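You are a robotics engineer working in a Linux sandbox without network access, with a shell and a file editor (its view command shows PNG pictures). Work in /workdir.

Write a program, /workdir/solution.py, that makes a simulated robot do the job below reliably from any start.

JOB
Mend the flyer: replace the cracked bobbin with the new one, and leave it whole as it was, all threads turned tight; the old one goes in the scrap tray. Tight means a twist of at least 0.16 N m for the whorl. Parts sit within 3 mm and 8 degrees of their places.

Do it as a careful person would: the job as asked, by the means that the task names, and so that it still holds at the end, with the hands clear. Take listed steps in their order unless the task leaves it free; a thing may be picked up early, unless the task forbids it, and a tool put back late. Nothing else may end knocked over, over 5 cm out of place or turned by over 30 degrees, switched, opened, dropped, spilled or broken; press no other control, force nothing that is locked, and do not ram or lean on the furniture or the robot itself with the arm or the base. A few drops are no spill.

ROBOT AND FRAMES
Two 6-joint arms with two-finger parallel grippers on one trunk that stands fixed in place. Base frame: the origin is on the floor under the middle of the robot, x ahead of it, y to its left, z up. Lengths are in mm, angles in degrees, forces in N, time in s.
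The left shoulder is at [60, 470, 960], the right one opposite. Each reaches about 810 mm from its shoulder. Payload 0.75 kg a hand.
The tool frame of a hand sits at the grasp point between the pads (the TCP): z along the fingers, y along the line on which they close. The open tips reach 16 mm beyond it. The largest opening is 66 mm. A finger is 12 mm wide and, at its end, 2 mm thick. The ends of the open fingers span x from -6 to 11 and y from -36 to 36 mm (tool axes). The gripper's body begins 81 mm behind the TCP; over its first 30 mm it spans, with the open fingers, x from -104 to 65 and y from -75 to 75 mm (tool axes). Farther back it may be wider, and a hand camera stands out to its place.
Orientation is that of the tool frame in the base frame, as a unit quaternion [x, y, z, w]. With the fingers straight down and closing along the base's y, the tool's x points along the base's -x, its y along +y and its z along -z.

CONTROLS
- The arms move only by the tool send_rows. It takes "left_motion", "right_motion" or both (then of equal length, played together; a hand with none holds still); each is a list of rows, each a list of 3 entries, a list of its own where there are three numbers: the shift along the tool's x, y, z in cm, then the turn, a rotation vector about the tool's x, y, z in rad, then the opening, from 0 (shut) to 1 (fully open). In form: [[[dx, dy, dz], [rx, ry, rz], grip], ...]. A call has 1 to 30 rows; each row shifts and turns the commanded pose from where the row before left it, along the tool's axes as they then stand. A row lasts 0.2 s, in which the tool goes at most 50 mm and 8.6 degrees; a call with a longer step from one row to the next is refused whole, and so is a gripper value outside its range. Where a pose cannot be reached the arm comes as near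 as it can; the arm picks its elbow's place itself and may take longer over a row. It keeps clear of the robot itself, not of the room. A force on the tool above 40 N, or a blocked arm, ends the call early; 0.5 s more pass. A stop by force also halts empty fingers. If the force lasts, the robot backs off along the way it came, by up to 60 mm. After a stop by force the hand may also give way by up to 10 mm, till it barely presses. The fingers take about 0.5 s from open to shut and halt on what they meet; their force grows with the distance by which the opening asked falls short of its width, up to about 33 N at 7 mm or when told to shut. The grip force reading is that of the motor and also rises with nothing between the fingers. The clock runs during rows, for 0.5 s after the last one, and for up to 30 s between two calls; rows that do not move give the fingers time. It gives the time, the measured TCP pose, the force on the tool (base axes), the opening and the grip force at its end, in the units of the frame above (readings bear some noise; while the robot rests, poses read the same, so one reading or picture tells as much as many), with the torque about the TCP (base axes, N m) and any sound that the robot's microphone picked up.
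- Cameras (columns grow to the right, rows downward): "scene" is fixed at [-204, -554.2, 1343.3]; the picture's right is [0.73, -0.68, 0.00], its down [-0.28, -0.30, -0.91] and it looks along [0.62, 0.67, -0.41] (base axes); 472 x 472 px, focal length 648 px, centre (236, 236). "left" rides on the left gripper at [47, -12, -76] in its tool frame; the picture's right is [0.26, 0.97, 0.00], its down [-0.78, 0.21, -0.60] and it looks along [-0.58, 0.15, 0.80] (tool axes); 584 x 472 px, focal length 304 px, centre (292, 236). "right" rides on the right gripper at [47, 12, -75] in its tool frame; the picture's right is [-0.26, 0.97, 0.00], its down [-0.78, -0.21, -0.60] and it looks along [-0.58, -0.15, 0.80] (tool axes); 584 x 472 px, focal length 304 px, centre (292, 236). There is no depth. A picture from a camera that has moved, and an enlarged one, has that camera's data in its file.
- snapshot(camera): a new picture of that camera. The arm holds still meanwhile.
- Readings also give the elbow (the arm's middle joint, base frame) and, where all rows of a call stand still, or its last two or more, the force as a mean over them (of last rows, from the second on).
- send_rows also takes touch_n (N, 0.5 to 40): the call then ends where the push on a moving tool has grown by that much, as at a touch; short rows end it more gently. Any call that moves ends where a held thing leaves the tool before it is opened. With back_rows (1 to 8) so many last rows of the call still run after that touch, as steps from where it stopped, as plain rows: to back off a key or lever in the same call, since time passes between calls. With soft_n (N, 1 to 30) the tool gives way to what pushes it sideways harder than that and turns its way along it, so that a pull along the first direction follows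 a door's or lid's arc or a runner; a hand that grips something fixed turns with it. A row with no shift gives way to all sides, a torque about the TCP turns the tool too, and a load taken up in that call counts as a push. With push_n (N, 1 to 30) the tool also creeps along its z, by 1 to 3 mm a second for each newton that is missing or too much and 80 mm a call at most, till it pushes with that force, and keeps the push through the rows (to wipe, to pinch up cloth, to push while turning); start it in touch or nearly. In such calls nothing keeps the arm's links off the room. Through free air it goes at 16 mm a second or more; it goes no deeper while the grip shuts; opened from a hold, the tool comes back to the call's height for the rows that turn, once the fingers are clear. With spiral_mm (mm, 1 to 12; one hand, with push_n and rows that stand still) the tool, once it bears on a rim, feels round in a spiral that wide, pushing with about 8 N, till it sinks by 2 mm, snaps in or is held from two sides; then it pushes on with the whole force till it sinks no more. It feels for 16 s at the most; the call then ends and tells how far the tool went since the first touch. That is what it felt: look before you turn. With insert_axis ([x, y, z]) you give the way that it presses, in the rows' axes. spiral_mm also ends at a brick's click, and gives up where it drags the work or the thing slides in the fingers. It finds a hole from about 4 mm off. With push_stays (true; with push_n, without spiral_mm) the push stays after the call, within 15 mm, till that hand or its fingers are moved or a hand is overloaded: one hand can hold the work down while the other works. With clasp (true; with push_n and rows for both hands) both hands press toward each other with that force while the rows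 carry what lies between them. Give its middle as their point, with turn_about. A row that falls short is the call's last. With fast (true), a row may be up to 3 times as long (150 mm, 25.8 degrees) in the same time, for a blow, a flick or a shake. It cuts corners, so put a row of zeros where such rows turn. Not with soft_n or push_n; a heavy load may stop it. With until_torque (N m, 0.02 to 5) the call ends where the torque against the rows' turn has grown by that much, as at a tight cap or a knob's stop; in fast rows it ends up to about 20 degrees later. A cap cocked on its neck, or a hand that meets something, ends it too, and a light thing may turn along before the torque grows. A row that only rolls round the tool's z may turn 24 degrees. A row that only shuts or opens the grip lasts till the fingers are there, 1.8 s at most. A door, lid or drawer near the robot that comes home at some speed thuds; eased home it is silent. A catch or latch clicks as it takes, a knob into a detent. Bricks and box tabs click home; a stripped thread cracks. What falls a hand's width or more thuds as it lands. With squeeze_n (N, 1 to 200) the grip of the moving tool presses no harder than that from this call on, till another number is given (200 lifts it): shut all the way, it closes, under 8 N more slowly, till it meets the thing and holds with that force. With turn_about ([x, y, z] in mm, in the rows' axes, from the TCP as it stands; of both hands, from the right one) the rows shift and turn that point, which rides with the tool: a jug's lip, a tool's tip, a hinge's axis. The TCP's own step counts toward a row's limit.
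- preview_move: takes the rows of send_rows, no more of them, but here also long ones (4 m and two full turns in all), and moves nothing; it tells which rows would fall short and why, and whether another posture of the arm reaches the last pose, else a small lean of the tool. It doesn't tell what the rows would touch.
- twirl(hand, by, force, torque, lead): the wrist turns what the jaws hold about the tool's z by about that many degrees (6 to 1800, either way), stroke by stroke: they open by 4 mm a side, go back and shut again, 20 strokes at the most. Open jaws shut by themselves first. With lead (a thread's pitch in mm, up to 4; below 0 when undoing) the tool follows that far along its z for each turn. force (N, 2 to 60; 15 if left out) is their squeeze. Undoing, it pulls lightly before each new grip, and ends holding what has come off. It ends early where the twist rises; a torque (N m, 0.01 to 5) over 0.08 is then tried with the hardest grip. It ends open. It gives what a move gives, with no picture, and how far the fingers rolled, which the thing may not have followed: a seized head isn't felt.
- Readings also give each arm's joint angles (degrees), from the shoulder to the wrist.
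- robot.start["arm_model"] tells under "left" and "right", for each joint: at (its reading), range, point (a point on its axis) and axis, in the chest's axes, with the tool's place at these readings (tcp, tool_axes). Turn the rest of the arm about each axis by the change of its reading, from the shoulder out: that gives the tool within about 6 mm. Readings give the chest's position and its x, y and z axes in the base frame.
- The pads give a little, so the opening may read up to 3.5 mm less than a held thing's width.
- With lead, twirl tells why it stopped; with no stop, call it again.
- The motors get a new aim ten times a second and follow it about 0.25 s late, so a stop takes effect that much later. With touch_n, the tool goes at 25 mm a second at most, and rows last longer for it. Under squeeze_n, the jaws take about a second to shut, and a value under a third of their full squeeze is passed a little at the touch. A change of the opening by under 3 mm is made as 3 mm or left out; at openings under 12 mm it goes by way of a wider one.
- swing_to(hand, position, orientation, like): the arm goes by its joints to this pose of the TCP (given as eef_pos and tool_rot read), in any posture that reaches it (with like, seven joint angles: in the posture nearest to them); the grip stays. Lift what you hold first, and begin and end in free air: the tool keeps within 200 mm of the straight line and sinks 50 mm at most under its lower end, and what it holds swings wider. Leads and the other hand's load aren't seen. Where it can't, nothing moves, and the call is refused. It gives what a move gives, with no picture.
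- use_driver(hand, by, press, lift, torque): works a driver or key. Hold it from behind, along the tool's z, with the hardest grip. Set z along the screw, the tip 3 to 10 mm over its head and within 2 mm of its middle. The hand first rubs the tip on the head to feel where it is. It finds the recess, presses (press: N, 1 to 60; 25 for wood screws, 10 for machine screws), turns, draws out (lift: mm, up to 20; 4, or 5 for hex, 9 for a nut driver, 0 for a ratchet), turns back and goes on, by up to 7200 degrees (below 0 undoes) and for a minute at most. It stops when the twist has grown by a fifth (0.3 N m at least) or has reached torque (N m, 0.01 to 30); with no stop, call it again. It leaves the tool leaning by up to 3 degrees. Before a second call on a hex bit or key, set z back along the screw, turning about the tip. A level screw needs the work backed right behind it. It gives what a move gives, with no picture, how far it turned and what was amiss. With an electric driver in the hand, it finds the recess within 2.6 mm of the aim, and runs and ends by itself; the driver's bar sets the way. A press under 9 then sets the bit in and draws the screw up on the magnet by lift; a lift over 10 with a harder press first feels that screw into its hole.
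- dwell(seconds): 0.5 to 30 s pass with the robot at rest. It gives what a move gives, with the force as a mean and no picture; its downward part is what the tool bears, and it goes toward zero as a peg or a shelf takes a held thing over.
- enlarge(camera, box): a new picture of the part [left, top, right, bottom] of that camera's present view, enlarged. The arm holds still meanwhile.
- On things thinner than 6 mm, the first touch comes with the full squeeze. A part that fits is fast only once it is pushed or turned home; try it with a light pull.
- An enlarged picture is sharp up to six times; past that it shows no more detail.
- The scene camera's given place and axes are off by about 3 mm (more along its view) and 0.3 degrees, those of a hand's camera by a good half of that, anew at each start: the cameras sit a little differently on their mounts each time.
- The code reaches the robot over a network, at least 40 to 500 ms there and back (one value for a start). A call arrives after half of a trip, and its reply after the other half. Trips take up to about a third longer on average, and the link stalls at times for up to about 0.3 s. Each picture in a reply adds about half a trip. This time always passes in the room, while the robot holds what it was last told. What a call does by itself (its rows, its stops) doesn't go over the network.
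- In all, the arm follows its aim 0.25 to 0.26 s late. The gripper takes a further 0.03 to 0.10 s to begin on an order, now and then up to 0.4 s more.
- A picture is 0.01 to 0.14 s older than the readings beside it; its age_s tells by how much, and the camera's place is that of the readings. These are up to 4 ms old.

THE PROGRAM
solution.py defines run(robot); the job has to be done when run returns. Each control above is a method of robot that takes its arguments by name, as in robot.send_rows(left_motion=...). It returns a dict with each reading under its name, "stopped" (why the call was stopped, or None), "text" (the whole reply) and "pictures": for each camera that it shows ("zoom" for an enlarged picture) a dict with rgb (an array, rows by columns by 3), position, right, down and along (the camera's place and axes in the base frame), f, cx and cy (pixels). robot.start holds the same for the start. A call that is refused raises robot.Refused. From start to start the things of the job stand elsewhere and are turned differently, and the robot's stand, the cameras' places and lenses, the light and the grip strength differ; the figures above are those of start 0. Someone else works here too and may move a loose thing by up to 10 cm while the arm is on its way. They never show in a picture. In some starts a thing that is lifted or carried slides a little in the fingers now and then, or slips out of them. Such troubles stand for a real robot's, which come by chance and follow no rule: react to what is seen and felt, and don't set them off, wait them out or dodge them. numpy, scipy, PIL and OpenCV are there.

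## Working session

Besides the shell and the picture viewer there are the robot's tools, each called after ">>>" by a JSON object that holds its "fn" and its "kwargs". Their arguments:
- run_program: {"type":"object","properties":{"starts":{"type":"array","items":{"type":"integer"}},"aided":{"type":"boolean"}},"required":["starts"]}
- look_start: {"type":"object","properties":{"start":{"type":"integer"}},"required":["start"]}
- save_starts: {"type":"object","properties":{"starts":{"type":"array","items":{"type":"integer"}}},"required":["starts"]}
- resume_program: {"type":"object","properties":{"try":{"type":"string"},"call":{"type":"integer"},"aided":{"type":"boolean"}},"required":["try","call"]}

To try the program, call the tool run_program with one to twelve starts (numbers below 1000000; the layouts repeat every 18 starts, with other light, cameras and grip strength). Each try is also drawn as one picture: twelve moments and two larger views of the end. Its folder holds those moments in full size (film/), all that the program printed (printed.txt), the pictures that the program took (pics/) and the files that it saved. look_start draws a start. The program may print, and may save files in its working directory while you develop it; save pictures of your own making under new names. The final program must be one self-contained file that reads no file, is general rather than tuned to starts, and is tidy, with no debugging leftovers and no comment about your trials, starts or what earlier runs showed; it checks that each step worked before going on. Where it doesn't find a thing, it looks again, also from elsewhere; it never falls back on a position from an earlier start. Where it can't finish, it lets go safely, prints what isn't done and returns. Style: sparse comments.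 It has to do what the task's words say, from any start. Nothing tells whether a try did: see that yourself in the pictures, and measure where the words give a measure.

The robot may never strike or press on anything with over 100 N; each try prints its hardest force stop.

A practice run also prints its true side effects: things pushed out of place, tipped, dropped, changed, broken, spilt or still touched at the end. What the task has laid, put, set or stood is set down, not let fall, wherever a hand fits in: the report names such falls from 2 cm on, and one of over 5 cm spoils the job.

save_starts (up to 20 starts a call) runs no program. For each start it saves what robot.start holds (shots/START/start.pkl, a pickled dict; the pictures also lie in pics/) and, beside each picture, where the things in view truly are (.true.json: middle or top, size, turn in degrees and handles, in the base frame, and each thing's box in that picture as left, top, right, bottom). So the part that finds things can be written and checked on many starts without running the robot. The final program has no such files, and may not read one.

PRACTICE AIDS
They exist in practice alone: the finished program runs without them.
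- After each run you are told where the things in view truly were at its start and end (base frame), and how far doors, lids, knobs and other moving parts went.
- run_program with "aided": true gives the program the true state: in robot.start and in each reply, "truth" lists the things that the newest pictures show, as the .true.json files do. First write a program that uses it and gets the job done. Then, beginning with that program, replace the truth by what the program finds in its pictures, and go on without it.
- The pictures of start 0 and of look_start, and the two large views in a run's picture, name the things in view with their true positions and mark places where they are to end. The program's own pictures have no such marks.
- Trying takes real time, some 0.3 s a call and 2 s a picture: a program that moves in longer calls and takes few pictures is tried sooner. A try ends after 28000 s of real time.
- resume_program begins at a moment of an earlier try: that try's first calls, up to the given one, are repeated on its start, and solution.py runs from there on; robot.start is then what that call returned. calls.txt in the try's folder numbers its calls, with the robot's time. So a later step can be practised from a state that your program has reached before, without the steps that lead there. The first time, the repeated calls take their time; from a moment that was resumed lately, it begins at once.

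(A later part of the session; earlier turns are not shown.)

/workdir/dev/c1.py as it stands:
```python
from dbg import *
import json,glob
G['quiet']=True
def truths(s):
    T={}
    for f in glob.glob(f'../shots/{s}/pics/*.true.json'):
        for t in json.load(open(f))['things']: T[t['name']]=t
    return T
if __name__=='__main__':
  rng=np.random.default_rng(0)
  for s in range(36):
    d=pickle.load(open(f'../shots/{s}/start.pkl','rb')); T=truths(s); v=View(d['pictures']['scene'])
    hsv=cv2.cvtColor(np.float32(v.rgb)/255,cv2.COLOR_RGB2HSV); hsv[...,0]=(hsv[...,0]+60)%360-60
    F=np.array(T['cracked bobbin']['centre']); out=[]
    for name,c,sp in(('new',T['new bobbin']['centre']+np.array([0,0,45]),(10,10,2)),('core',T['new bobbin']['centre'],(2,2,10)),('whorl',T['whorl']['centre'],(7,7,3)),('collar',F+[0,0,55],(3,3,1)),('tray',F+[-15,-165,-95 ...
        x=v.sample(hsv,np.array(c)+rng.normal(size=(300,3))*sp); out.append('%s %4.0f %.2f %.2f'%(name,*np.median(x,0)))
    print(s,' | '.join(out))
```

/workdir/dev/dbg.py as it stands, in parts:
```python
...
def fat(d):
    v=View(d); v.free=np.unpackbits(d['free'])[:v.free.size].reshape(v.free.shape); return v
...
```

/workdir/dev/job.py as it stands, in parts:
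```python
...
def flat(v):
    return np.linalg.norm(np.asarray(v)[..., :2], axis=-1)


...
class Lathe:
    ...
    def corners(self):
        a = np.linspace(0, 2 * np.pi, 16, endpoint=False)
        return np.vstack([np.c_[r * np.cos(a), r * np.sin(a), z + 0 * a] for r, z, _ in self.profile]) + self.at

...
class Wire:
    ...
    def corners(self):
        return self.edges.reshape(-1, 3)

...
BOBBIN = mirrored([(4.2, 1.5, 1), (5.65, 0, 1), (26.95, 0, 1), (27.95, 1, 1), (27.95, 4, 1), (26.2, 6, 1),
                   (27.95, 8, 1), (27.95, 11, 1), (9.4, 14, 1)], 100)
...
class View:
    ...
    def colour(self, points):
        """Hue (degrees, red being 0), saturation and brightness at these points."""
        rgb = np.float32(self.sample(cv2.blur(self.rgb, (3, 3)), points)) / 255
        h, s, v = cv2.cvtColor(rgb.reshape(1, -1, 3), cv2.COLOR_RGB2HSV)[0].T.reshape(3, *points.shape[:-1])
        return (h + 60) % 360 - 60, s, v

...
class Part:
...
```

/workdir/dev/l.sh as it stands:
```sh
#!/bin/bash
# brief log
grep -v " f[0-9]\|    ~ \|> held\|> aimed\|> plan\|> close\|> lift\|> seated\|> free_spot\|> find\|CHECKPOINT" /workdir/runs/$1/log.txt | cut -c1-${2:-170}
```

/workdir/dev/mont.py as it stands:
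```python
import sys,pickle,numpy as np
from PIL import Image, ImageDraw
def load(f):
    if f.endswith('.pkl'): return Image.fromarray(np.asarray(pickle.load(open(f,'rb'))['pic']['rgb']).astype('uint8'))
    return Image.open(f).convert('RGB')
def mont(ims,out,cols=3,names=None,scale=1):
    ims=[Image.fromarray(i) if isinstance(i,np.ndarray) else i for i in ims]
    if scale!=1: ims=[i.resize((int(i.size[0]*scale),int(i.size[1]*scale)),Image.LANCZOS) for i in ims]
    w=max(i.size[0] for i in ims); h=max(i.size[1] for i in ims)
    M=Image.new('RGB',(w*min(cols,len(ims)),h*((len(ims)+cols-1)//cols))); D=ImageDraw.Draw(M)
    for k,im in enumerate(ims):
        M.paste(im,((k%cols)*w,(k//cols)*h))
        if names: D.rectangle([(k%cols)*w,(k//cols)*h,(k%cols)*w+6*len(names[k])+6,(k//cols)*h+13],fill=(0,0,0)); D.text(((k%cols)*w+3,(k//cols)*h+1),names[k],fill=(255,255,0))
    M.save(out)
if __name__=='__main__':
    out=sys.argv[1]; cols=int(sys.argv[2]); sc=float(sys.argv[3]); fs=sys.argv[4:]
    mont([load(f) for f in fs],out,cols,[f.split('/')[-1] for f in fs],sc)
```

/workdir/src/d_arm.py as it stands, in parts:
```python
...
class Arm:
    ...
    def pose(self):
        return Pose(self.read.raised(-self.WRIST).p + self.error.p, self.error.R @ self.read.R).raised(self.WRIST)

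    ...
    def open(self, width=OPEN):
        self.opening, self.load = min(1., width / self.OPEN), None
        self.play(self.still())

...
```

```bash
cd /workdir; grep -h "< tighten" runs/040_*/log.txt | awk '{print $5}' | tr '\n' ' '; echo; bash dev/l.sh 040_start107 150 | grep -v "< aimed\|< held" | sed -n 1,90p
```

```text
0.2800127201567623 0.28006779834017814 0.2882619932923719 0.2916022643393872 0.2651449647366161 0.2627142637261489 0.29213737700206427 0.27075587888078323 0.28374910457746505 
[0 0s] ==== STEP 0 find the things
[0 0s] > survey 
[21 34s] < find [543.75 205.12 828.77] [ 0. -0.  1.] ([543.0, 204.0, 830.0], 151.0, 0)
[22 34s] < find_tray [409.07   6.78 778.93] yaw 101 ([415.0, -5.0, 795.0], -90.0, 0)
[22 34s] < survey [429.98 162.18 836.93] [('left', array([ 2.59, -2.71, -3.54]), array([ 2.36, -0.35,  0.1 ])), ('right', array([-6.31,  9.42, -2.91])
[22 34s] ==== STEP 1 take off the whorl
[22 34s] > unscrew 
[34 62s] < close w 44.0 grip N 25.3 None
[40 75s] < close w 44.8 grip N 24.7 None
[44 84s] < close w 44.0 grip N 25.0 None
[48 94s] < close w 44.0 grip N 25.7 None
[56 109s] < close w 44.8 grip N 24.7 None
[57 113s] > comes_free left
[59 116s] < comes_free True rose 21.9 undone 1596
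[60 117s] STOP stopped in row 4 (left hand): the held thing left the tool; the commanded pose is now the measured one
[61 118s] ! lift the left arm stopped in row 4 (left hand): the held thing left the tool; the commanded pose is now the measured one
[61 118s] > let_go 
[65 127s] > locate whorl
[69 130s] < seated True
[69 130s] > unscrew 
[81 151s] < close w 43.7 grip N 25.2 (array([-0.36, -0.5 , 10.3 ]), array([-0., -0., -1.]))
[82 152s] STOP stopped in row 2 (left hand): the torque grew by the amount asked; the commanded pose is now the measured one
[83 153s] > comes_free left
[85 155s] < comes_free False rose 3.7 undone 1600
[93 166s] < close w 44.0 grip N 25.6 (array([-0.36, -0.5 , 10.3 ]), array([-0., -0., -1.]))
[94 169s] > comes_free left
[96 172s] < comes_free True rose 27.9 undone 1921
[98 174s] < lift w 44.0 grip N 25.0 (array([-0.39, -0.68, 17.2 ]), array([ 0.01,  0.  , -1.  ]))
[98 174s] > park left
[98 174s] < free_spot (array([419.98, 342.18, 778.93]), 45)
[100 180s] < find [543.69 205.14 828.79] [ 0. -0.  1.] ([543.0, 204.0, 830.0], 151.0, 0)
[101 180s] > stand left [420.  342.2 778.9] 45.0
[107 190s] < stand [421.41 342.18 781.73] [ 0. -0.  1.] ([419.0, 340.0, 790.0], -87.0, 0)
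[107 190s] ==== STEP 2 take off the collar
[107 190s] > take collar
[107 190s] < plan ('left', (0, 0))
[120 208s] < close w 24.8 grip N 24.6 (array([-0.38, -0.46, 17.08]), array([ 0.01,  0.  , -1.  ]))
[122 210s] < lift w 24.8 grip N 25.3 (array([ 1.49, -0.38, 16.25]), array([ 0.,  0., -1.]))
[122 210s] > park left
[122 210s] < free_spot (array([494.98, 372.18, 778.93]), -135)
[124 216s] < find [543.76 204.96 828.72] [ 0. -0.  1.] ([543.0, 204.0, 830.0], 151.0, 0)
[125 216s] > stand left [495.  372.2 778.9] -135.0
[131 226s] < stand [495.15 370.36 784.2 ] [-0. -0.  1.] ([491.0, 366.0, 787.0], 176.0, 0)
[131 226s] ==== STEP 3 put the cracked bobbin in the scrap tray
[132 226s] < find_tray [409.07   6.78 778.93] yaw 101 ([415.0, -5.0, 795.0], -90.0, 0)
[132 226s] > take cracked bobbin [409.1   6.8 782.9] [430.  162.2 976.9]
[132 226s] < plan ('left', (30, 0))
[143 245s] < close w 54.0 grip N 24.9 (array([ 1.86, -0.57, 16.22]), array([-0.,  0., -1.]))
[144 247s] STOP stopped in row 6 (left hand): the held thing left the tool; the commanded pose is now the measured one
[145 247s] ! lift the left arm stopped in row 6 (left hand): the held thing left the tool; the commanded pose is now the measured one
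[145 247s] > let_go 
[149 253s] > locate cracked bobbin
[153 256s] < seated True
[154 256s] < find_tray [409.07   6.78 778.93] yaw 101 ([415.0, -5.0, 795.0], -90.0, 0)
[154 256s] > take cracked bobbin [409.1   6.8 782.9] [430.  162.2 976.9]
[154 256s] < plan ('left', (30, 0))
[164 272s] < close w 52.9 grip N 25.1 (array([50.95, -0.04, 80.87]), array([-0.51,  0.  , -0.86]))
[166 276s] < lift w 52.9 grip N 24.8 (array([50.63,  0.35, 80.98]), array([-0.51, -0.  , -0.86]))
[168 280s] < find_tray [409.07   6.78 778.93] yaw 101 ([415.0, -5.0, 795.0], -90.0, 0)
[169 280s] > stand left [409.1   6.8 782.9] 50.0
[175 288s] < stand [408.94   3.19 831.14] [-0. -0.  1.] ([411.0, 2.0, 834.0], -43.0, 0)
[175 288s] ==== STEP 4 fit the new bobbin
[175 288s] > take new bobbin [430.  162.2 976.9]
[175 288s] < plan ('left', (50, -45))
[187 307s] < close w 52.5 grip N 24.8 (array([50.61,  1.34, 80.76]), array([-0.5 , -0.01, -0.87]))
[189 308s] < lift w 52.5 grip N 24.9 (array([73.27,  2.21, 59.15]), array([-0.76, -0.03, -0.65]))
[189 308s] > slip_on left 0.0
[190 313s] > assist left
[196 322s] < assist [0.51 0.86 0.  ] [-6.95  8.86 -2.9 ]
[221 353s] < seated True
[221 353s] ==== STEP 5 put the collar back
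[221 353s] > take collar [430.  162.2 963.9]
[221 353s] < plan ('left', (0, 15))
[237 377s] < close w 24.4 grip N 25.5 (array([74.62, -1.01, 51.91]), array([-0.77, -0.04, -0.64]))
[239 379s] < lift w 24.4 grip N 25.0 (array([ 4.2 , -0.09, 16.76]), array([-0.,  0., -1.]))
[239 379s] > slip_on left 100.0
[257 398s] < seated True
[257 398s] ==== STEP 6 screw the whorl on tight
[257 398s] > screw_on 
[257 398s] > take whorl [430.  162.2 951.4]
[257 398s] < plan ('left', (0, 0))
[268 412s] < close w 44.4 grip N 25.0 (array([ 4.89, -0.12, 16.83]), array([-0.02,  0.  , -1.  ]))
[270 414s] < lift w 44.4 grip N 24.8 (array([ 1.7 ,  0.19, 17.98]), array([ 0.02, -0.02, -1.  ]))
[270 414s] > slip_on left 119.5 160.0
[289 449s] < close w 44.8 grip N 24.8 (array([ 0.69, -0.18, 16.63]), array([ 0.02, -0.01, -1.  ]))
[295 466s] < close w 44.4 grip N 24.8 (array([ 0.69, -0.18, 16.63]), array([ 0.02, -0.01, -1.  ]))
[302 485s] < close w 44.4 grip N 24.8 (array([ 0.69, -0.18, 16.63]), array([ 0.02, -0.01, -1.  ]))
[308 501s] < close w 44.8 grip N 25.4 (array([ 0.69, -0.18, 16.63]), array([ 0.02, -0.01, -1.  ]))
[310 507s] STOP stopped in row 17 (left hand): the torque grew by the amount asked; the commanded pose is now the measured one
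[311 508s] > tighten left
```

>>> {"fn": "run_program", "kwargs": {"starts": [109,110,111,112,113,114,115,116,117], "aided": true}}

```text
start 109: the program ran to its end; ended at 448 s after 275 calls; force stops 0; side effects: none; picture: runs/041_start109/film.png
truly, at the start (base frame, mm): new bobbin middle [494.0, 233.0, 830.0], turned 164.0 degrees; leather collar middle [430.0, 60.0, 945.0], turned -90.0 degrees; whorl middle [430.0, 60.0, 963.0], turned -90.0 degrees; cracked bobbin middle [430.0, 60.0, 888.0], turned -90.0 degrees; scrap tray inside top [415.0, -105.0, 784.0], turned -90.0 degrees; scrap tray middle [415.0, -105.0, 795.0], turned -90.0 degrees; cake of yarn middle [480.0, -285.0, 807.0], turned -90.0 degrees
truly, at the end (base frame, mm): new bobbin middle [430.0, 60.0, 888.0], turned 138.0 degrees; leather collar middle [430.0, 60.0, 945.0], turned 97.0 degrees; whorl middle [430.0, 60.0, 963.0], turned -105.0 degrees; cracked bobbin middle [412.0, -112.0, 834.0], turned -75.0 degrees; scrap tray inside top [415.0, -105.0, 784.0], turned -90.0 degrees
truly, parts that move: yarn winder crank turns from 0 (shut) to 360 (open) degrees: 0 at the start, 0 to 0 on the way, 0 at the end; fifth handwork table drawer slides from 0 (shut) to 340 (open) mm: 0 at the start, 0 to 0 on the way, 0 at the end; fourth handwork table drawer slides from 0 (shut) to 340 (open) mm: 0 at the start, 0 to 0 on the way, 0 at the end; last handwork table drawer slides from 0 (shut) to 340 (open) mm: 0 at the start, 0 to 0 on the way, 0 at the end
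DONE

start 110: the program ran to its end; ended at 523 s after 301 calls; force stops 0; side effects: none; picture: runs/041_start110/film.png
truly, at the start (base frame, mm): new bobbin middle [560.0, 189.0, 830.0], turned -139.0 degrees; leather collar middle [430.0, 160.0, 945.0], turned -90.0 degrees; whorl middle [430.0, 160.0, 963.0], turned -90.0 degrees; cracked bobbin middle [430.0, 160.0, 888.0], turned -90.0 degrees; scrap tray inside top [415.0, -5.0, 784.0], turned -90.0 degrees; cake of yarn middle [440.0, -305.0, 807.0], turned -90.0 degrees; scrap tray middle [415.0, -5.0, 795.0], turned -90.0 degrees
truly, at the end (base frame, mm): new bobbin middle [430.0, 160.0, 888.0], turned -150.0 degrees; leather collar middle [430.0, 160.0, 945.0], turned -75.0 degrees; whorl middle [430.0, 160.0, 963.0], turned 53.0 degrees; cracked bobbin middle [414.0, -15.0, 834.0], turned -79.0 degrees; scrap tray inside top [415.0, -5.0, 784.0], turned -90.0 degrees
truly, parts that move: yarn winder crank turns from 0 (shut) to 360 (open) degrees: 0 at the start, 0 to 0 on the way, 0 at the end; fifth handwork table drawer slides from 0 (shut) to 340 (open) mm: 0 at the start, 0 to 0 on the way, 0 at the end; fourth handwork table drawer slides from 0 (shut) to 340 (open) mm: 0 at the start, 0 to 0 on the way, 0 at the end; last handwork table drawer slides from 0 (shut) to 340 (open) mm: 0 at the start, 0 to 0 on the way, 0 at the end
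DONE

start 111: the program ran to its end; ended at 731 s after 413 calls; force stops 0; side effects: flyer whorl is still touched; picture: runs/041_start111/film.png
truly, at the start (base frame, mm): new bobbin middle [514.0, 252.0, 830.0], turned 18.0 degrees; leather collar middle [430.0, 60.0, 945.0], turned -90.0 degrees; whorl middle [430.0, 60.0, 963.0], turned -90.0 degrees; cracked bobbin middle [430.0, 60.0, 888.0], turned -90.0 degrees; scrap tray inside top [415.0, -105.0, 784.0], turned -90.0 degrees; scrap tray middle [415.0, -105.0, 795.0], turned -90.0 degrees; cake of yarn middle [480.0, -285.0, 807.0], turned -90.0 degrees
truly, at the end (base frame, mm): new bobbin middle [514.0, 252.0, 830.0], turned 18.0 degrees; leather collar middle [430.0, 60.0, 945.0], turned -90.0 degrees; whorl middle [376.0, 226.0, 924.0], turned 143.0 degrees; cracked bobbin middle [430.0, 60.0, 888.0], turned -90.0 degrees; scrap tray inside top [415.0, -105.0, 784.0], turned -90.0 degrees; woven place mat middle [510.0, 374.0, 781.0], its own corners [[661.0, 318.0, 781.0], [660.0, 320.0, 783.0], [363.0, 322.0, 783.0], [361.0, 321.0, 781.0]], 52% lying open; scrap tray middle [415.0, -105.0, 795.0], turned -90.0 degrees; cake of yarn middle [480.0, -285.0, 807.0], turned -90.0 degrees; fourth handwork table drawer middle [501.0, 171.0, 655.0], slid to 0.0 (shut 0.0, open 340.0); yarn winder crank middle [650.0, -165.0, 882.0], turned to 0.0 degrees (shut 0.0, open 360.0); cone of yarn middle [710.0, 240.0, 871.0], turned -90.0 degrees; cake of yarn middle [440.0, -405.0, 807.0], turned -90.0 degrees; fifth handwork table drawer middle [501.0, -135.0, 655.0], slid to 0.0 (shut 0.0, open 340.0)
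truly, parts that move: yarn winder crank turns from 0 (shut) to 360 (open) degrees: 0 at the start, 0 to 0 on the way, 0 at the end; fifth handwork table drawer slides from 0 (shut) to 340 (open) mm: 0 at the start, 0 to 0 on the way, 0 at the end; fourth handwork table drawer slides from 0 (shut) to 340 (open) mm: 0 at the start, 0 to 0 on the way, 0 at the end
Trying again: the new bobbin is not in sight.
Trying again: the new bobbin is not in sight.
Trying again: the new bobbin is not in sight.
Trying again: the new bobbin is not in sight.
GIVE UP the new bobbin is not in sight
Trying again: the new bobbin is not in sight.
Trying again: the new bobbin is not in sight.
Trying again: the new bobbin is not in sight.
Trying again: the new bobbin is not in sight.
NOT CLEAR the new bobbin is not in sight

start 112: the program ran to its end; ended at 556 s after 303 calls; force stops 0; side effects: none; picture: runs/041_start112/film.png
truly, at the start (base frame, mm): new bobbin middle [558.0, 207.0, 830.0], turned 14.0 degrees; leather collar middle [430.0, 160.0, 945.0], turned -90.0 degrees; whorl middle [430.0, 160.0, 963.0], turned -90.0 degrees; cracked bobbin middle [430.0, 160.0, 888.0], turned -90.0 degrees; scrap tray inside top [415.0, -5.0, 784.0], turned -90.0 degrees; scrap tray middle [415.0, -5.0, 795.0], turned -90.0 degrees; cake of yarn middle [480.0, -185.0, 807.0], turned -90.0 degrees; cake of yarn middle [440.0, -305.0, 807.0], turned -90.0 degrees; yarn winder crank middle [650.0, -65.0, 882.0], turned to 0.0 degrees (shut 0.0, open 360.0)
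truly, at the end (base frame, mm): new bobbin middle [430.0, 160.0, 888.0], turned -37.0 degrees; leather collar middle [431.0, 160.0, 945.0], turned 140.0 degrees; whorl middle [430.0, 160.0, 963.0], turned 128.0 degrees; cracked bobbin middle [425.0, -5.0, 834.0], turned -77.0 degrees; scrap tray inside top [415.0, -5.0, 784.0], turned -90.0 degrees
truly, parts that move: yarn winder crank turns from 0 (shut) to 360 (open) degrees: 0 at the start, 0 to 0 on the way, 0 at the end; fifth handwork table drawer slides from 0 (shut) to 340 (open) mm: 0 at the start, 0 to 0 on the way, 0 at the end; fourth handwork table drawer slides from 0 (shut) to 340 (open) mm: 0 at the start, 0 to 0 on the way, 0 at the end; last handwork table drawer slides from 0 (shut) to 340 (open) mm: 0 at the start, 0 to 0 on the way, 0 at the end
Trying again: the left arm stopped in row 9 (left hand): the held thing left the tool; the commanded pose is now the measured one.
DONE

start 113: the program ran to its end; ended at 472 s after 295 calls; force stops 0; side effects: none; picture: runs/041_start113/film.png
truly, at the start (base frame, mm): new bobbin middle [471.0, 244.0, 830.0], turned 177.0 degrees; leather collar middle [430.0, 110.0, 945.0], turned -90.0 degrees; whorl middle [430.0, 110.0, 963.0], turned -90.0 degrees; cracked bobbin middle [430.0, 110.0, 888.0], turned -90.0 degrees; scrap tray inside top [415.0, -55.0, 784.0], turned -90.0 degrees; cake of yarn middle [440.0, -355.0, 807.0], turned -90.0 degrees; scrap tray middle [415.0, -55.0, 795.0], turned -90.0 degrees
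truly, at the end (base frame, mm): new bobbin middle [429.0, 110.0, 888.0], turned 176.0 degrees; leather collar middle [430.0, 110.0, 945.0], turned -91.0 degrees; whorl middle [430.0, 110.0, 963.0], turned -85.0 degrees; cracked bobbin middle [413.0, -61.0, 834.0], turned -75.0 degrees; scrap tray inside top [415.0, -55.0, 784.0], turned -90.0 degrees
truly, parts that move: yarn winder crank turns from 0 (shut) to 360 (open) degrees: 0 at the start, 0 to 0 on the way, 0 at the end; fourth handwork table drawer slides from 0 (shut) to 340 (open) mm: 0 at the start, 0 to 0 on the way, 0 at the end; last handwork table drawer slides from 0 (shut) to 340 (open) mm: 0 at the start, 0 to 0 on the way, 0 at the end
DONE

start 114: the program ran to its end; ended at 578 s after 275 calls; force stops 0; side effects: none; picture: runs/041_start114/film.png
truly, at the start (base frame, mm): new bobbin middle [578.0, 196.0, 830.0], turned 30.0 degrees; leather collar middle [430.0, 60.0, 945.0], turned -90.0 degrees; whorl middle [430.0, 60.0, 963.0], turned -90.0 degrees; cracked bobbin middle [430.0, 60.0, 888.0], turned -90.0 degrees; scrap tray inside top [415.0, -105.0, 784.0], turned -90.0 degrees; scrap tray middle [415.0, -105.0, 795.0], turned -90.0 degrees; cake of yarn middle [480.0, -285.0, 807.0], turned -90.0 degrees; woven place mat middle [510.0, 374.0, 781.0], its own corners [[661.0, 318.0, 781.0], [660.0, 320.0, 783.0], [363.0, 322.0, 783.0], [361.0, 321.0, 781.0]], 52% lying open
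truly, at the end (base frame, mm): new bobbin middle [431.0, 60.0, 888.0], turned -4.0 degrees; leather collar middle [430.0, 60.0, 945.0], turned 94.0 degrees; whorl middle [430.0, 60.0, 963.0], turned 166.0 degrees; cracked bobbin middle [413.0, -114.0, 834.0], turned -75.0 degrees; scrap tray inside top [415.0, -105.0, 784.0], turned -90.0 degrees
truly, parts that move: yarn winder crank turns from 0 (shut) to 360 (open) degrees: 0 at the start, 0 to 0 on the way, 0 at the end; fifth handwork table drawer slides from 0 (shut) to 340 (open) mm: 0 at the start, 0 to 0 on the way, 0 at the end; fourth handwork table drawer slides from 0 (shut) to 340 (open) mm: 0 at the start, 0 to 0 on the way, 0 at the end; last handwork table drawer slides from 0 (shut) to 340 (open) mm: 0 at the start, 0 to 0 on the way, 0 at the end
DONE

start 115: the program ran to its end; ended at 479 s after 293 calls; force stops 0; side effects: none; picture: runs/041_start115/film.png
truly, at the start (base frame, mm): new bobbin middle [398.0, 182.0, 830.0], turned -9.0 degrees; leather collar middle [430.0, 60.0, 945.0], turned -90.0 degrees; whorl middle [430.0, 60.0, 963.0], turned -90.0 degrees; cracked bobbin middle [430.0, 60.0, 888.0], turned -90.0 degrees; scrap tray inside top [415.0, -105.0, 784.0], turned -90.0 degrees; scrap tray middle [415.0, -105.0, 795.0], turned -90.0 degrees; cake of yarn middle [480.0, -285.0, 807.0], turned -90.0 degrees
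truly, at the end (base frame, mm): new bobbin middle [430.0, 60.0, 888.0], turned -14.0 degrees; leather collar middle [430.0, 60.0, 945.0], turned -58.0 degrees; whorl middle [430.0, 60.0, 963.0], turned -104.0 degrees; cracked bobbin middle [414.0, -109.0, 834.0], turned -71.0 degrees; scrap tray inside top [415.0, -105.0, 784.0], turned -90.0 degrees
truly, parts that move: yarn winder crank turns from 0 (shut) to 360 (open) degrees: 0 at the start, 0 to 0 on the way, 0 at the end; fifth handwork table drawer slides from 0 (shut) to 340 (open) mm: 0 at the start, 0 to 0 on the way, 0 at the end; fourth handwork table drawer slides from 0 (shut) to 340 (open) mm: 0 at the start, 0 to 0 on the way, 0 at the end; third handwork table drawer slides from 0 (shut) to 340 (open) mm: 0 at the start, 0 to 0 on the way, 0 at the end; last handwork table drawer slides from 0 (shut) to 340 (open) mm: 0 at the start, 0 to 0 on the way, 0 at the end
DONE

start 116: the program ran to its end; ended at 434 s after 271 calls; force stops 0; side effects: none; picture: runs/041_start116/film.png
truly, at the start (base frame, mm): new bobbin middle [509.0, 249.0, 830.0], turned -46.0 degrees; leather collar middle [430.0, 160.0, 945.0], turned -90.0 degrees; whorl middle [430.0, 160.0, 963.0], turned -90.0 degrees; cracked bobbin middle [430.0, 160.0, 888.0], turned -90.0 degrees; scrap tray inside top [415.0, -5.0, 784.0], turned -90.0 degrees; cake of yarn middle [440.0, -305.0, 807.0], turned -90.0 degrees; woven place mat middle [510.0, 474.0, 781.0], its own corners [[661.0, 418.0, 781.0], [660.0, 420.0, 783.0], [363.0, 422.0, 783.0], [361.0, 421.0, 781.0]], 52% lying open
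truly, at the end (base frame, mm): new bobbin middle [429.0, 160.0, 888.0], turned -2.0 degrees; leather collar middle [429.0, 160.0, 945.0], turned -60.0 degrees; whorl middle [430.0, 160.0, 963.0], turned 143.0 degrees; cracked bobbin middle [414.0, 0.0, 834.0], turned -78.0 degrees; scrap tray inside top [415.0, -5.0, 784.0], turned -90.0 degrees
truly, parts that move: yarn winder crank turns from 0 (shut) to 360 (open) degrees: 0 at the start, 0 to 0 on the way, 0 at the end; fourth handwork table drawer slides from 0 (shut) to 340 (open) mm: 0 at the start, 0 to 0 on the way, 0 at the end; last handwork table drawer slides from 0 (shut) to 340 (open) mm: 0 at the start, 0 to 0 on the way, 0 at the end
DONE

start 117: the program ran to its end; ended at 464 s after 287 calls; force stops 0; side effects: none; picture: runs/041_start117/film.png
truly, at the start (base frame, mm): new bobbin middle [406.0, 194.0, 830.0], turned 91.0 degrees; leather collar middle [430.0, 60.0, 945.0], turned -90.0 degrees; whorl middle [430.0, 60.0, 963.0], turned -90.0 degrees; cracked bobbin middle [430.0, 60.0, 888.0], turned -90.0 degrees; scrap tray inside top [415.0, -105.0, 784.0], turned -90.0 degrees; scrap tray middle [415.0, -105.0, 795.0], turned -90.0 degrees; cake of yarn middle [480.0, -285.0, 807.0], turned -90.0 degrees; woven place mat middle [510.0, 374.0, 781.0], its own corners [[661.0, 318.0, 781.0], [660.0, 320.0, 783.0], [363.0, 322.0, 783.0], [361.0, 321.0, 781.0]], 52% lying open
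truly, at the end (base frame, mm): new bobbin middle [430.0, 60.0, 888.0], turned 81.0 degrees; leather collar middle [430.0, 60.0, 945.0], turned -72.0 degrees; whorl middle [430.0, 60.0, 963.0], turned -151.0 degrees; cracked bobbin middle [406.0, -103.0, 834.0], turned -77.0 degrees; scrap tray inside top [415.0, -105.0, 784.0], turned -90.0 degrees
truly, parts that move: yarn winder crank turns from 0 (shut) to 360 (open) degrees: 0 at the start, 0 to 0 on the way, 0 at the end; fifth handwork table drawer slides from 0 (shut) to 340 (open) mm: 0 at the start, 0 to 0 on the way, 0 at the end; fourth handwork table drawer slides from 0 (shut) to 340 (open) mm: 0 at the start, 0 to 0 on the way, 0 at the end; last handwork table drawer slides from 0 (shut) to 340 (open) mm: 0 at the start, 0 to 0 on the way, 0 at the end
DONE
```

```bash
cd /workdir; grep -v "    ~ " runs/041_start111/log.txt | cut -c1-170 | sed -n 1,75p | grep -v "close"; grep -h "< find_tray" runs/04[01]_*/log.txt | awk '!s[$0]++' | cut -d'<' -f2 | awk '!s[$0]++'
```

```text
[0 0s] ==== STEP 0 find the things
[0 0s] > survey 
[1 0s] f001_1 solids 1 score 0.85 p [-1.4   0.23  0.64] d [-1.4   0.23  0.64] rot [-0.  0.  0.]
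[4 4s] f004_2 solids 1 score 0.86 p [ 0.5  -0.41 -5.38] d [ 0.5  -0.41 -5.38] rot [ 0. -0. -0.]
[8 10s] f008_3 solids 5 score 0.76 p [431.02  63.68 839.16] d [-4.65  2.7   1.16] rot [ 0. -0.  0.]
[8 10s] f008_4 solids 11 score 0.75 p [431.03  63.72 839.16] d [0.01 0.04 0.  ] rot [ 0.   -0.    0.31]
[10 17s] f010_5 solids 11 score 0.75 p [424.95  63.2  833.69] d [-6.08 -0.52 -5.48] rot [-3.61 -4.14  4.93]
[13 26s] f013_6 solids 11 score 0.60 p [429.    69.36 823.52] d [ -2.03   5.64 -15.64] rot [ 2.8   0.54 -0.89]
[15 31s] f015_7 solids 11 score 0.56 p [427.2   60.84 839.04] d [-3.83 -2.88 -0.12] rot [-0.03  0.72  0.46]
[19 38s] > find new bobbin
[21 38s] f021_8 solids 1 score 0.25 p [532.97  -6.27 775.36] d [ 2.63 -1.03 -5.8 ] rot [2.13 3.56 0.  ]
[22 38s] f022_9 solids 1 score 0.25 p [394.33  82.66 773.1 ] d [ 11.06 -11.    -8.06] rot [-1.59  0.93 -0.  ]
[23 38s] f023_10 solids 1 score 0.19 p [589.88  34.43 786.57] d [1.65 1.45 5.41] rot [ 0.31  1.18 -0.  ]
[24 38s] f024_11 solids 1 score 0.17 p [513.19 -44.03 805.53] d [ 1.06  4.37 -3.58] rot [-41.77  81.76  42.56]
[25 38s] f025_12 solids 1 score 0.18 p [528.08 -56.17 807.38] d [ 1.55  3.41 -1.73] rot [-41.85  77.04  46.16]
[26 38s] f026_13 solids 1 score 0.21 p [578.24 -86.72 804.54] d [ 7.5   7.36 -4.58] rot [-42.18  82.5   42.27]
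[29 52s] f029_14 solids 1 score 0.19 p [ 690.4  -189.34  781.04] d [ 5.17  1.15 -0.12] rot [0.4  0.16 0.  ]
[30 52s] f030_15 solids 1 score 0.18 p [414.81  91.76 776.1 ] d [10.4  -2.67 -5.06] rot [ 1.39 -0.3   0.  ]
[31 52s] f031_16 solids 1 score 0.17 p [501.46  -5.28 780.21] d [ 8.27 13.55 -0.96] rot [2.83 3.66 0.  ]
[32 52s] f032_17 solids 1 score 0.15 p [473.85 -38.75 808.06] d [-3.03  9.67 -1.05] rot [-29.7   83.72  31.16]
[33 52s] f033_18 solids 1 score 0.13 p [ 751.38 -210.5   812.38] d [-1.33 -5.55  3.27] rot [-112.14   27.85  111.26]
[34 52s] f034_19 solids 1 score 0.14 p [ 574.35 -144.    811.27] d [-3.02 -3.45  2.16] rot [-67.23  76.47  61.8 ]
[38 69s] f038_20 solids 1 score 0.59 p [524.91 250.03 780.8 ] d [-0.03 -1.53 -0.36] rot [-0.05 -0.09 -0.  ]
[38 69s] < find [524.75 250.13 830.8 ] [-0. -0.  1.] ([514.0, 252.0, 830.0], 18.0, 0)
[38 69s] > find_tray 
[39 69s] f039_21 solids 1 score 0.91 p [415.29 -98.87 780.58] d [ 1.93  1.83 -0.58] rot [ 0.    0.   90.51]
[39 69s] f039_22 solids 1 score 0.89 p [415.5  -99.03 780.61] d [ 2.15  1.67 -0.56] rot [ 0.    0.   89.53]
[39 69s] f039_23 solids 1 score 0.89 p [413.47 -96.99 781.79] d [ 0.12 -0.7   0.63] rot [ 0.    0.   91.34]
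[39 69s] f039_24 solids 1 score 0.58 p [350.43 -70.85 781.19] d [-0.6   0.51  0.03] rot [-0.   -0.   91.73]
[39 69s] f039_25 solids 1 score 0.58 p [360.45 -61.36 780.43] d [ 1.12  1.7  -0.74] rot [ 0.  -0.   0.8]
[39 69s] < find_tray [415.29 -98.87 781.16] yaw 91 ([415.0, -105.0, 795.0], -90.0, 0)
[39 69s] < survey [431.03  63.72 839.16] [('left', array([-7.12,  7.59,  2.41]), array([-2.78, -1.26,  1.04])), ('right', array([ 7.57, -4.82,  1.84]), array([ 3.6 ,  4.1
[39 69s] CHECKPOINT 1
[39 69s] ==== STEP 1 take off the whorl
[39 69s] > unscrew 
[44 92s] f044_26 solids 11 score 0.54 p [431.49  63.86 838.7 ] d [ 0.47  0.15 -0.46] rot [ 0.09 -0.33  0.22]
[46 95s] f046_27 solids 11 score 0.52 p [430.98  63.64 839.34] d [-0.05 -0.08  0.17] rot [-0.01  0.03  0.25]
[71 154s] > comes_free left
[73 157s] < comes_free True rose 16.3 undone 1600
[73 157s] > lift left
[75 159s] f075_28 solids 1 score 0.74 p [432.09  61.31 976.92] d [-0.14  0.22  0.65] rot [-1.87 -1.83  0.24]
[75 159s] < lift w 43.7 grip N 22.7 (array([-0.62,  0.42, 12.49]), array([-0.01,  0.  , -1.  ]))
[75 159s] > park left
[75 159s] > free_spot left
[75 159s] < free_spot (array([376.03, 228.72, 781.16]), -135)
[77 171s] > find new bobbin
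[78 171s] f078_29 solids 1 score 0.76 p [514.92 255.86 780.96] d [-9.83  5.73  0.15] rot [-0.01  0.01 -0.  ]
[80 171s] f080_30 solids 1 score 0.25 p [515.61   5.57 790.49] d [-9.14  6.42  9.32] rot [2.64 4.05 0.  ]
[81 171s] f081_31 solids 1 score 0.18 p [616.08  40.85 786.84] d [ 5.52 16.18  5.68] rot [ 1.98 -3.23 -0.  ]
[82 171s] f082_32 solids 1 score 0.24 p [384.29  88.73 780.85] d [ 3.53 -8.26 -0.32] rot [-2.45  0.04 -0.  ]
[83 171s] f083_33 solids 1 score 0.21 p [530.29 -55.74 809.68] d [3.38 0.72 0.57] rot [-45.01  80.91  45.53]
[84 171s] f084_34 solids 1 score 0.28 p [538.15 -60.8  804.42] d [-0.48  5.27 -4.7 ] rot [-46.29  81.12  46.27]
[85 171s] f085_35 solids 1 score 0.27 p [512.43 -45.6  814.39] d [-2.98  2.89  5.27] rot [-46.2   81.09  46.25]
[87 171s] f087_36 solids 1 score 0.12 p [678.72 283.82 786.3 ] d [ -0.95 -18.2    5.13] rot [ 4.62 -0.19  0.  ]
[88 171s] f088_37 solids 1 score 0.14 p [711.22 255.   775.99] d [-13.87 -13.62  -5.18] rot [ 4.36 -1.02 -0.  ]
[89 171s] f089_38 solids 1 score 0.10 p [591.3  311.2  779.65] d [-15.83   9.09  -1.51] rot [ 4.34 -0.12 -0.  ]
[90 171s] f090_39 solids 1 score 0.18 p [548.62 233.9  804.98] d [13.02  0.79 -4.13] rot [-54.59  77.46  54.61]
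[91 171s] f091_40 solids 1 score 0.10 p [604.8  219.86 803.61] d [ 0.19  0.42 -5.5 ] rot [-52.36  68.87  61.5 ]
[92 171s] f092_41 solids 1 score 0.11 p [551.74 232.81 803.29] d [10.44  3.17 -5.82] rot [-54.59  77.41  54.64]
[94 171s] f094_42 solids 1 score 0.23 p [399.1   89.11 773.1 ] d [13.6  -2.55 -8.07] rot [ 0.85 -1.04  0.  ]
[95 171s] f095_43 solids 1 score 0.26 p [518.69   7.7  785.46] d [-6.05 10.34  4.3 ] rot [ 3.78  4.2  -0.  ]
[96 171s] f096_44 solids 1 score 0.17 p [601.65  26.95 784.51] d [ 2.75 -2.43  3.35] rot [-1.66  1.46 -0.  ]
[97 171s] f097_45 solids 1 score 0.16 p [507.62 -42.69 819.31] d [-8.8   3.82 10.19] rot [-46.48  82.93  45.03]
[98 171s] f098_46 solids 1 score 0.25 p [609.84 -74.69 808.33] d [10.39 -8.2  -0.78] rot [-109.2    32.41  107.91]
[99 171s] f099_47 solids 1 score 0.25 p [ 583.51 -105.03  811.86] d [ 7.22 -5.29  2.75] rot [-41.37  82.76  41.47]
 find_tray [414.89  -1.04 782.65] yaw 91 ([415.0, -5.0, 795.0], -90.0, 0)
 find_tray [ 419.2  -255.54  776.84] yaw 89 ([415.0, -255.0, 795.0], -90.0, 0)
 find_tray [ 423.76 -111.68  781.25] yaw 90 ([415.0, -105.0, 795.0], -90.0, 0)
 find_tray [ 411.68 -256.15  784.02] yaw 90 ([415.0, -255.0, 795.0], -90.0, 0)
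 find_tray [416.18  -8.19 781.48] yaw 89 ([415.0, -5.0, 795.0], -90.0, 0)
 find_tray [ 415.59 -101.48  784.33] yaw 89 ([415.0, -105.0, 795.0], -90.0, 0)
 find_tray [ 412.59 -106.01  780.  ] yaw 90 ([415.0, -105.0, 795.0], -90.0, 0)
 find_tray [409.07   6.78 778.93] yaw 101 ([415.0, -5.0, 795.0], -90.0, 0)
 find_tray [ 412.15 -108.87  777.48] yaw 90 ([415.0, -105.0, 795.0], -90.0, 0)
 find_tray [ 415.65 -102.48  780.37] yaw 90 ([415.0, -105.0, 795.0], -90.0, 0)
 find_tray [413.74  -7.58 786.1 ] yaw 89 ([415.0, -5.0, 795.0], -90.0, 0)
 find_tray [415.29 -98.87 781.16] yaw 91 ([415.0, -105.0, 795.0], -90.0, 0)
 find_tray [417.9  -10.58 781.27] yaw 91 ([415.0, -5.0, 795.0], -90.0, 0)
 find_tray [417.43 -56.   778.25] yaw 90 ([415.0, -55.0, 795.0], -90.0, 0)
 find_tray [ 412.22 -107.95  777.91] yaw 90 ([415.0, -105.0, 795.0], -90.0, 0)
 find_tray [ 413.42 -109.09  781.42] yaw 90 ([415.0, -105.0, 795.0], -90.0, 0)
 find_tray [411.47  -6.1  782.81] yaw 89 ([415.0, -5.0, 795.0], -90.0, 0)
 find_tray [405.72 -96.12 780.09] yaw 89 ([415.0, -105.0, 795.0], -90.0, 0)
```

```bash
cd /workdir; python3 - <<'EOF'
import sys; sys.path.insert(0,'dev')
from dbg import *
d=pickle.load(open('runs/041_start111/f078_29.fit','rb')); v=fat(d['view']); pose=d['fit'].pose
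part=Part('new bobbin', BOBBIN, 0., (8, 40), (.3, 1))
points = part.solid.corners()
points = pose((points[flat(points) > 6] - part.middle) * [.7, .7, .9] + part.middle)
c=np.array(v.colour(points)); print(np.percentile(c,[10,25,50,75,90],axis=1))
EOF
ls runs/040_start107/f022* ; python3 dev/mont.py /tmp/m.png 3 0.8 runs/041_start111/f078_29.jpg runs/041_start111/f038_20.jpg runs/041_start111/pics/000_scene.png $(ls runs/040_start107/f022*jpg | head -3); grep f022 runs/040_start107/log.txt | cut -c1-150
```

```text
[[12.    0.05  0.25]
 [14.64  0.11  0.32]
 [17.82  0.28  0.66]
 [20.    0.89  0.85]
 [21.37  0.93  0.9 ]]
runs/040_start107/f022_10.fit
runs/040_start107/f022_10.jpg
runs/040_start107/f022_11.fit
runs/040_start107/f022_11.jpg
runs/040_start107/f022_12.fit
runs/040_start107/f022_12.jpg
runs/040_start107/f022_13.fit
runs/040_start107/f022_13.jpg
runs/040_start107/f022_9.fit
runs/040_start107/f022_9.jpg
[22 34s] f022_9 solids 1 score 0.63 p [409.07   6.78 779.86] d [1.96 0.02 0.93] rot [  0.   -0.  101.4]
[22 34s] f022_10 solids 1 score 0.60 p [410.16   2.25 778.28] d [-1.52  0.07 -0.65] rot [ -0.    -0.   100.63]
[22 34s] f022_11 solids 1 score 0.55 p [426.8    2.23 781.32] d [5.96 0.05 2.39] rot [-0.    0.    1.46]
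[22 34s] f022_12 solids 1 score 0.61 p [404.92  68.74 778.24] d [-3.63 -0.58 -0.69] rot [ -0.    -0.   101.61]
[22 34s] f022_13 solids 1 score 0.54 p [410.16  69.29 778.42] d [ 1.61 -0.03 -0.51] rot [ 0.   -0.   91.34]
```

View /tmp/m.png

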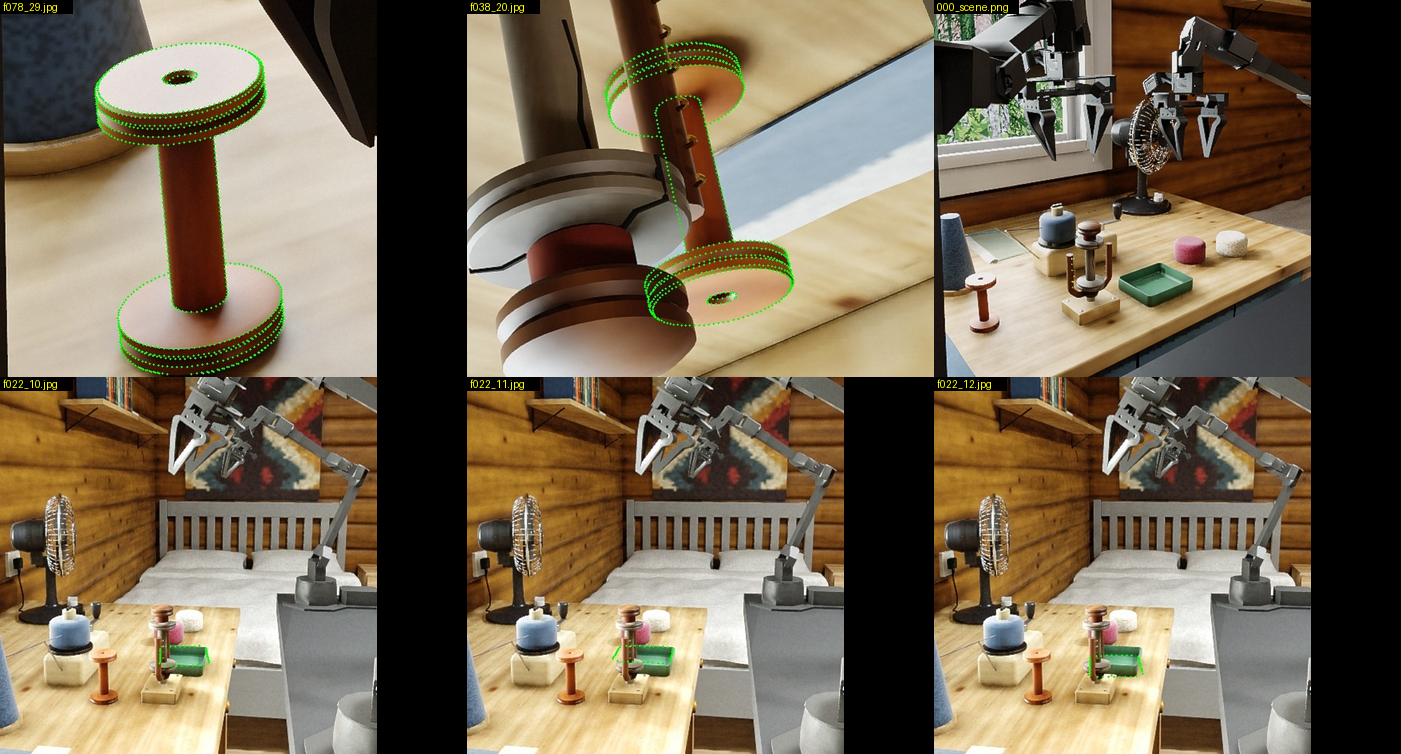

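>>> {"fn": "save_starts", "kwargs": {"starts": [107,111,118,119,120,121,122,123,124,125,126,127,128,129,130,131,132,133,134,135]}}

```text
shots/107: start.pkl, pics/000_scene.true.json, pics/000_right.true.json, pics/000_left.true.json
shots/111: start.pkl, pics/000_scene.true.json, pics/000_right.true.json, pics/000_left.true.json
shots/118: start.pkl, pics/000_scene.true.json, pics/000_right.true.json, pics/000_left.true.json
shots/119: start.pkl, pics/000_scene.true.json, pics/000_right.true.json, pics/000_left.true.json
shots/120: start.pkl, pics/000_scene.true.json, pics/000_right.true.json, pics/000_left.true.json
shots/121: start.pkl, pics/000_scene.true.json, pics/000_right.true.json, pics/000_left.true.json
shots/122: start.pkl, pics/000_scene.true.json, pics/000_right.true.json, pics/000_left.true.json
shots/123: start.pkl, pics/000_scene.true.json, pics/000_right.true.json, pics/000_left.true.json
shots/124: start.pkl, pics/000_scene.true.json, pics/000_right.true.json, pics/000_left.true.json
shots/125: start.pkl, pics/000_scene.true.json, pics/000_right.true.json, pics/000_left.true.json
shots/126: start.pkl, pics/000_scene.true.json, pics/000_right.true.json, pics/000_left.true.json
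shots/127: start.pkl, pics/000_scene.true.json, pics/000_right.true.json, pics/000_left.true.json
shots/128: start.pkl, pics/000_scene.true.json, pics/000_right.true.json, pics/000_left.true.json
shots/129: start.pkl, pics/000_scene.true.json, pics/000_right.true.json, pics/000_left.true.json
shots/130: start.pkl, pics/000_scene.true.json, pics/000_right.true.json, pics/000_left.true.json
shots/131: start.pkl, pics/000_scene.true.json, pics/000_right.true.json, pics/000_left.true.json
shots/132: start.pkl, pics/000_scene.true.json, pics/000_right.true.json, pics/000_left.true.json
shots/133: start.pkl, pics/000_scene.true.json, pics/000_right.true.json, pics/000_left.true.json
shots/134: start.pkl, pics/000_scene.true.json, pics/000_right.true.json, pics/000_left.true.json
shots/135: start.pkl, pics/000_scene.true.json, pics/000_right.true.json, pics/000_left.true.json
```

>>> {"fn": "save_starts", "kwargs": {"starts": [136,137,138,139,140,141,142,143,144,145,146,147,148,149,150,151,152,153,154,155]}}

```text
shots/136: start.pkl, pics/000_scene.true.json, pics/000_right.true.json, pics/000_left.true.json
shots/137: start.pkl, pics/000_scene.true.json, pics/000_right.true.json, pics/000_left.true.json
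shots/138: start.pkl, pics/000_scene.true.json, pics/000_right.true.json, pics/000_left.true.json
shots/139: start.pkl, pics/000_scene.true.json, pics/000_right.true.json, pics/000_left.true.json
shots/140: start.pkl, pics/000_scene.true.json, pics/000_right.true.json, pics/000_left.true.json
shots/141: start.pkl, pics/000_scene.true.json, pics/000_right.true.json, pics/000_left.true.json
shots/142: start.pkl, pics/000_scene.true.json, pics/000_right.true.json, pics/000_left.true.json
shots/143: start.pkl, pics/000_scene.true.json, pics/000_right.true.json, pics/000_left.true.json
shots/144: start.pkl, pics/000_scene.true.json, pics/000_right.true.json, pics/000_left.true.json
shots/145: start.pkl, pics/000_scene.true.json, pics/000_right.true.json, pics/000_left.true.json
shots/146: start.pkl, pics/000_scene.true.json, pics/000_right.true.json, pics/000_left.true.json
shots/147: start.pkl, pics/000_scene.true.json, pics/000_right.true.json, pics/000_left.true.json
shots/148: start.pkl, pics/000_scene.true.json, pics/000_right.true.json, pics/000_left.true.json
shots/149: start.pkl, pics/000_scene.true.json, pics/000_right.true.json, pics/000_left.true.json
shots/150: start.pkl, pics/000_scene.true.json, pics/000_right.true.json, pics/000_left.true.json
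shots/151: start.pkl, pics/000_scene.true.json, pics/000_right.true.json, pics/000_left.true.json
shots/152: start.pkl, pics/000_scene.true.json, pics/000_right.true.json, pics/000_left.true.json
shots/153: start.pkl, pics/000_scene.true.json, pics/000_right.true.json, pics/000_left.true.json
shots/154: start.pkl, pics/000_scene.true.json, pics/000_right.true.json, pics/000_left.true.json
shots/155: start.pkl, pics/000_scene.true.json, pics/000_right.true.json, pics/000_left.true.json
```

```bash
cd /workdir; ls shots | tr '\n' ' '; ls shots/107 shots/107/pics; python3 -c "
import json;d=json.load(open('shots/107/pics/000_scene.true.json'));print(json.dumps(d)[:900])"; cat dev/p3.py | head -40; nproc
```

```text
0 1 10 107 11 111 118 119 12 120 121 122 123 124 125 126 127 128 129 13 130 131 132 133 134 135 136 137 138 139 14 140 141 142 143 144 145 146 147 148 149 15 150 151 152 153 154 155 16 17 18 19 2 20 21 22 23 24 25 26 27 28 29 3 30 31 32 33 34 35 4 5 6 7 8 9 shots/107:
pics
start.pkl

shots/107/pics:
000_left.json
000_left.png
000_left.true.json
000_right.json
000_right.png
000_right.true.json
000_scene.json
000_scene.png
000_scene.true.json
{"time_s": 0.0, "things": [{"name": "new bobbin", "centre": [543.0, 204.0, 830.0], "size": [56.0, 53.0, 100.0], "yaw": 151.0, "tilt": 0, "foot_top_z": [780.0, 880.0], "box": [111, 340, 148, 411]}, {"name": "leather collar", "centre": [430.0, 160.0, 945.0], "size": [26.0, 25.0, 14.0], "yaw": -90.0, "tilt": 0, "foot_top_z": [938.0, 952.0], "box": [195, 300, 211, 308]}, {"name": "whorl", "centre": [430.0, 160.0, 963.0], "size": [46.0, 46.0, 20.0], "yaw": -90.0, "tilt": 0, "foot_top_z": [953.0, 972.0], "box": [189, 284, 217, 301]}, {"name": "cracked bobbin", "centre": [430.0, 160.0, 888.0], "size": [56.0, 53.0, 100.0], "yaw": -90.0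, "tilt": 0, "foot_top_z": [838.0, 938.0], "box": [186, 302, 221, 370]}, {"name": "scrap tray inside", "top": [415.0, -5.0, 784.0], "size": [124.0, 104.0], "yaw": -90.0}, {"name": "scrap tray", "centre": [415.0, -5.0, 795.0], "size": [135.0, 115.0, 30.0], "yaw": -9
from c1 import *
class R:
    Refused=Exception
def setup(s):
    r=R(); r.start=pickle.load(open(f'../shots/{s}/start.pkl','rb')); T=truths(s); J=Job(r)
    J.flyer=Pose(np.array(T['cracked bobbin']['centre'])-[0,0,50]); J.tray=Pose(J.below(J.flyer.p+[-15,-165,0]),spin(90)); J.stack=[]
    J.cells=grid(J.below(J.flyer.p)+20*AHEAD,np.array([175,450]),CELL).reshape(71,181,3)
    c=J.cells-J.flyer.p
    J.bare=np.uint8((J.cells[...,0]>295)&(flat(c-[50,-345,0])>50)&(flat(c-[10,-465,0])>50)&~((c[...,1]>255)&(c[...,1]<370)&(c[...,0]>-70))&~((abs(c[...,0]+15)<62)&(abs(c[...,1]+165)<72))&(flat(c)>50))
    return J,T
if __name__=='__main__':
  rng=np.random.default_rng(1)
  for s in (0,4,13):
    J,T=setup(s); print('flyer',J.flyer.p)
    cols=[]
    for name in('bobbin lying','collar up','collar edge','whorl edge','whorl down'):
        part={'b':J.old,'c':J.collar,'w':J.whorl}[name[0]]; J.stack=[] if part.tall else [J.old]
        for q in J.parts: q.pose=None
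        rows=[name.ljust(9)[:12].ljust(12)]
        for y in range(210,-280,-35):
            row=''
            for x in range(-105,176,35):
                p=J.below(J.flyer.p+[x,y,0]); L=part.lying()
                part.pose=(Pose() if 'up' in name else part.flip if 'down' in name else L[rng.integers(len(L))]).moved(p)
                pts=part.points(); loc=J.flyer.inverse()(pts); lt=J.tray.inverse()(pts); ins=(abs(lt[:,:2])<TRAY_HALF-3).all(1); outs=(abs(lt[:,:2])>TRAY_HALF+1).any(1)
                if (abs(loc[:,:2])<[33,49]).all(1).any() or not(ins.all() or outs.all()) or flat(p-J.flyer.p)<40: row+=' '; continue
                c=J.plan(part,[]); row+=c[0].name[0] if c else '.'
            rows.append(row.ljust(12))
        cols.append(rows)
    for r in zip(*cols): print('|'.join(r))
2
```

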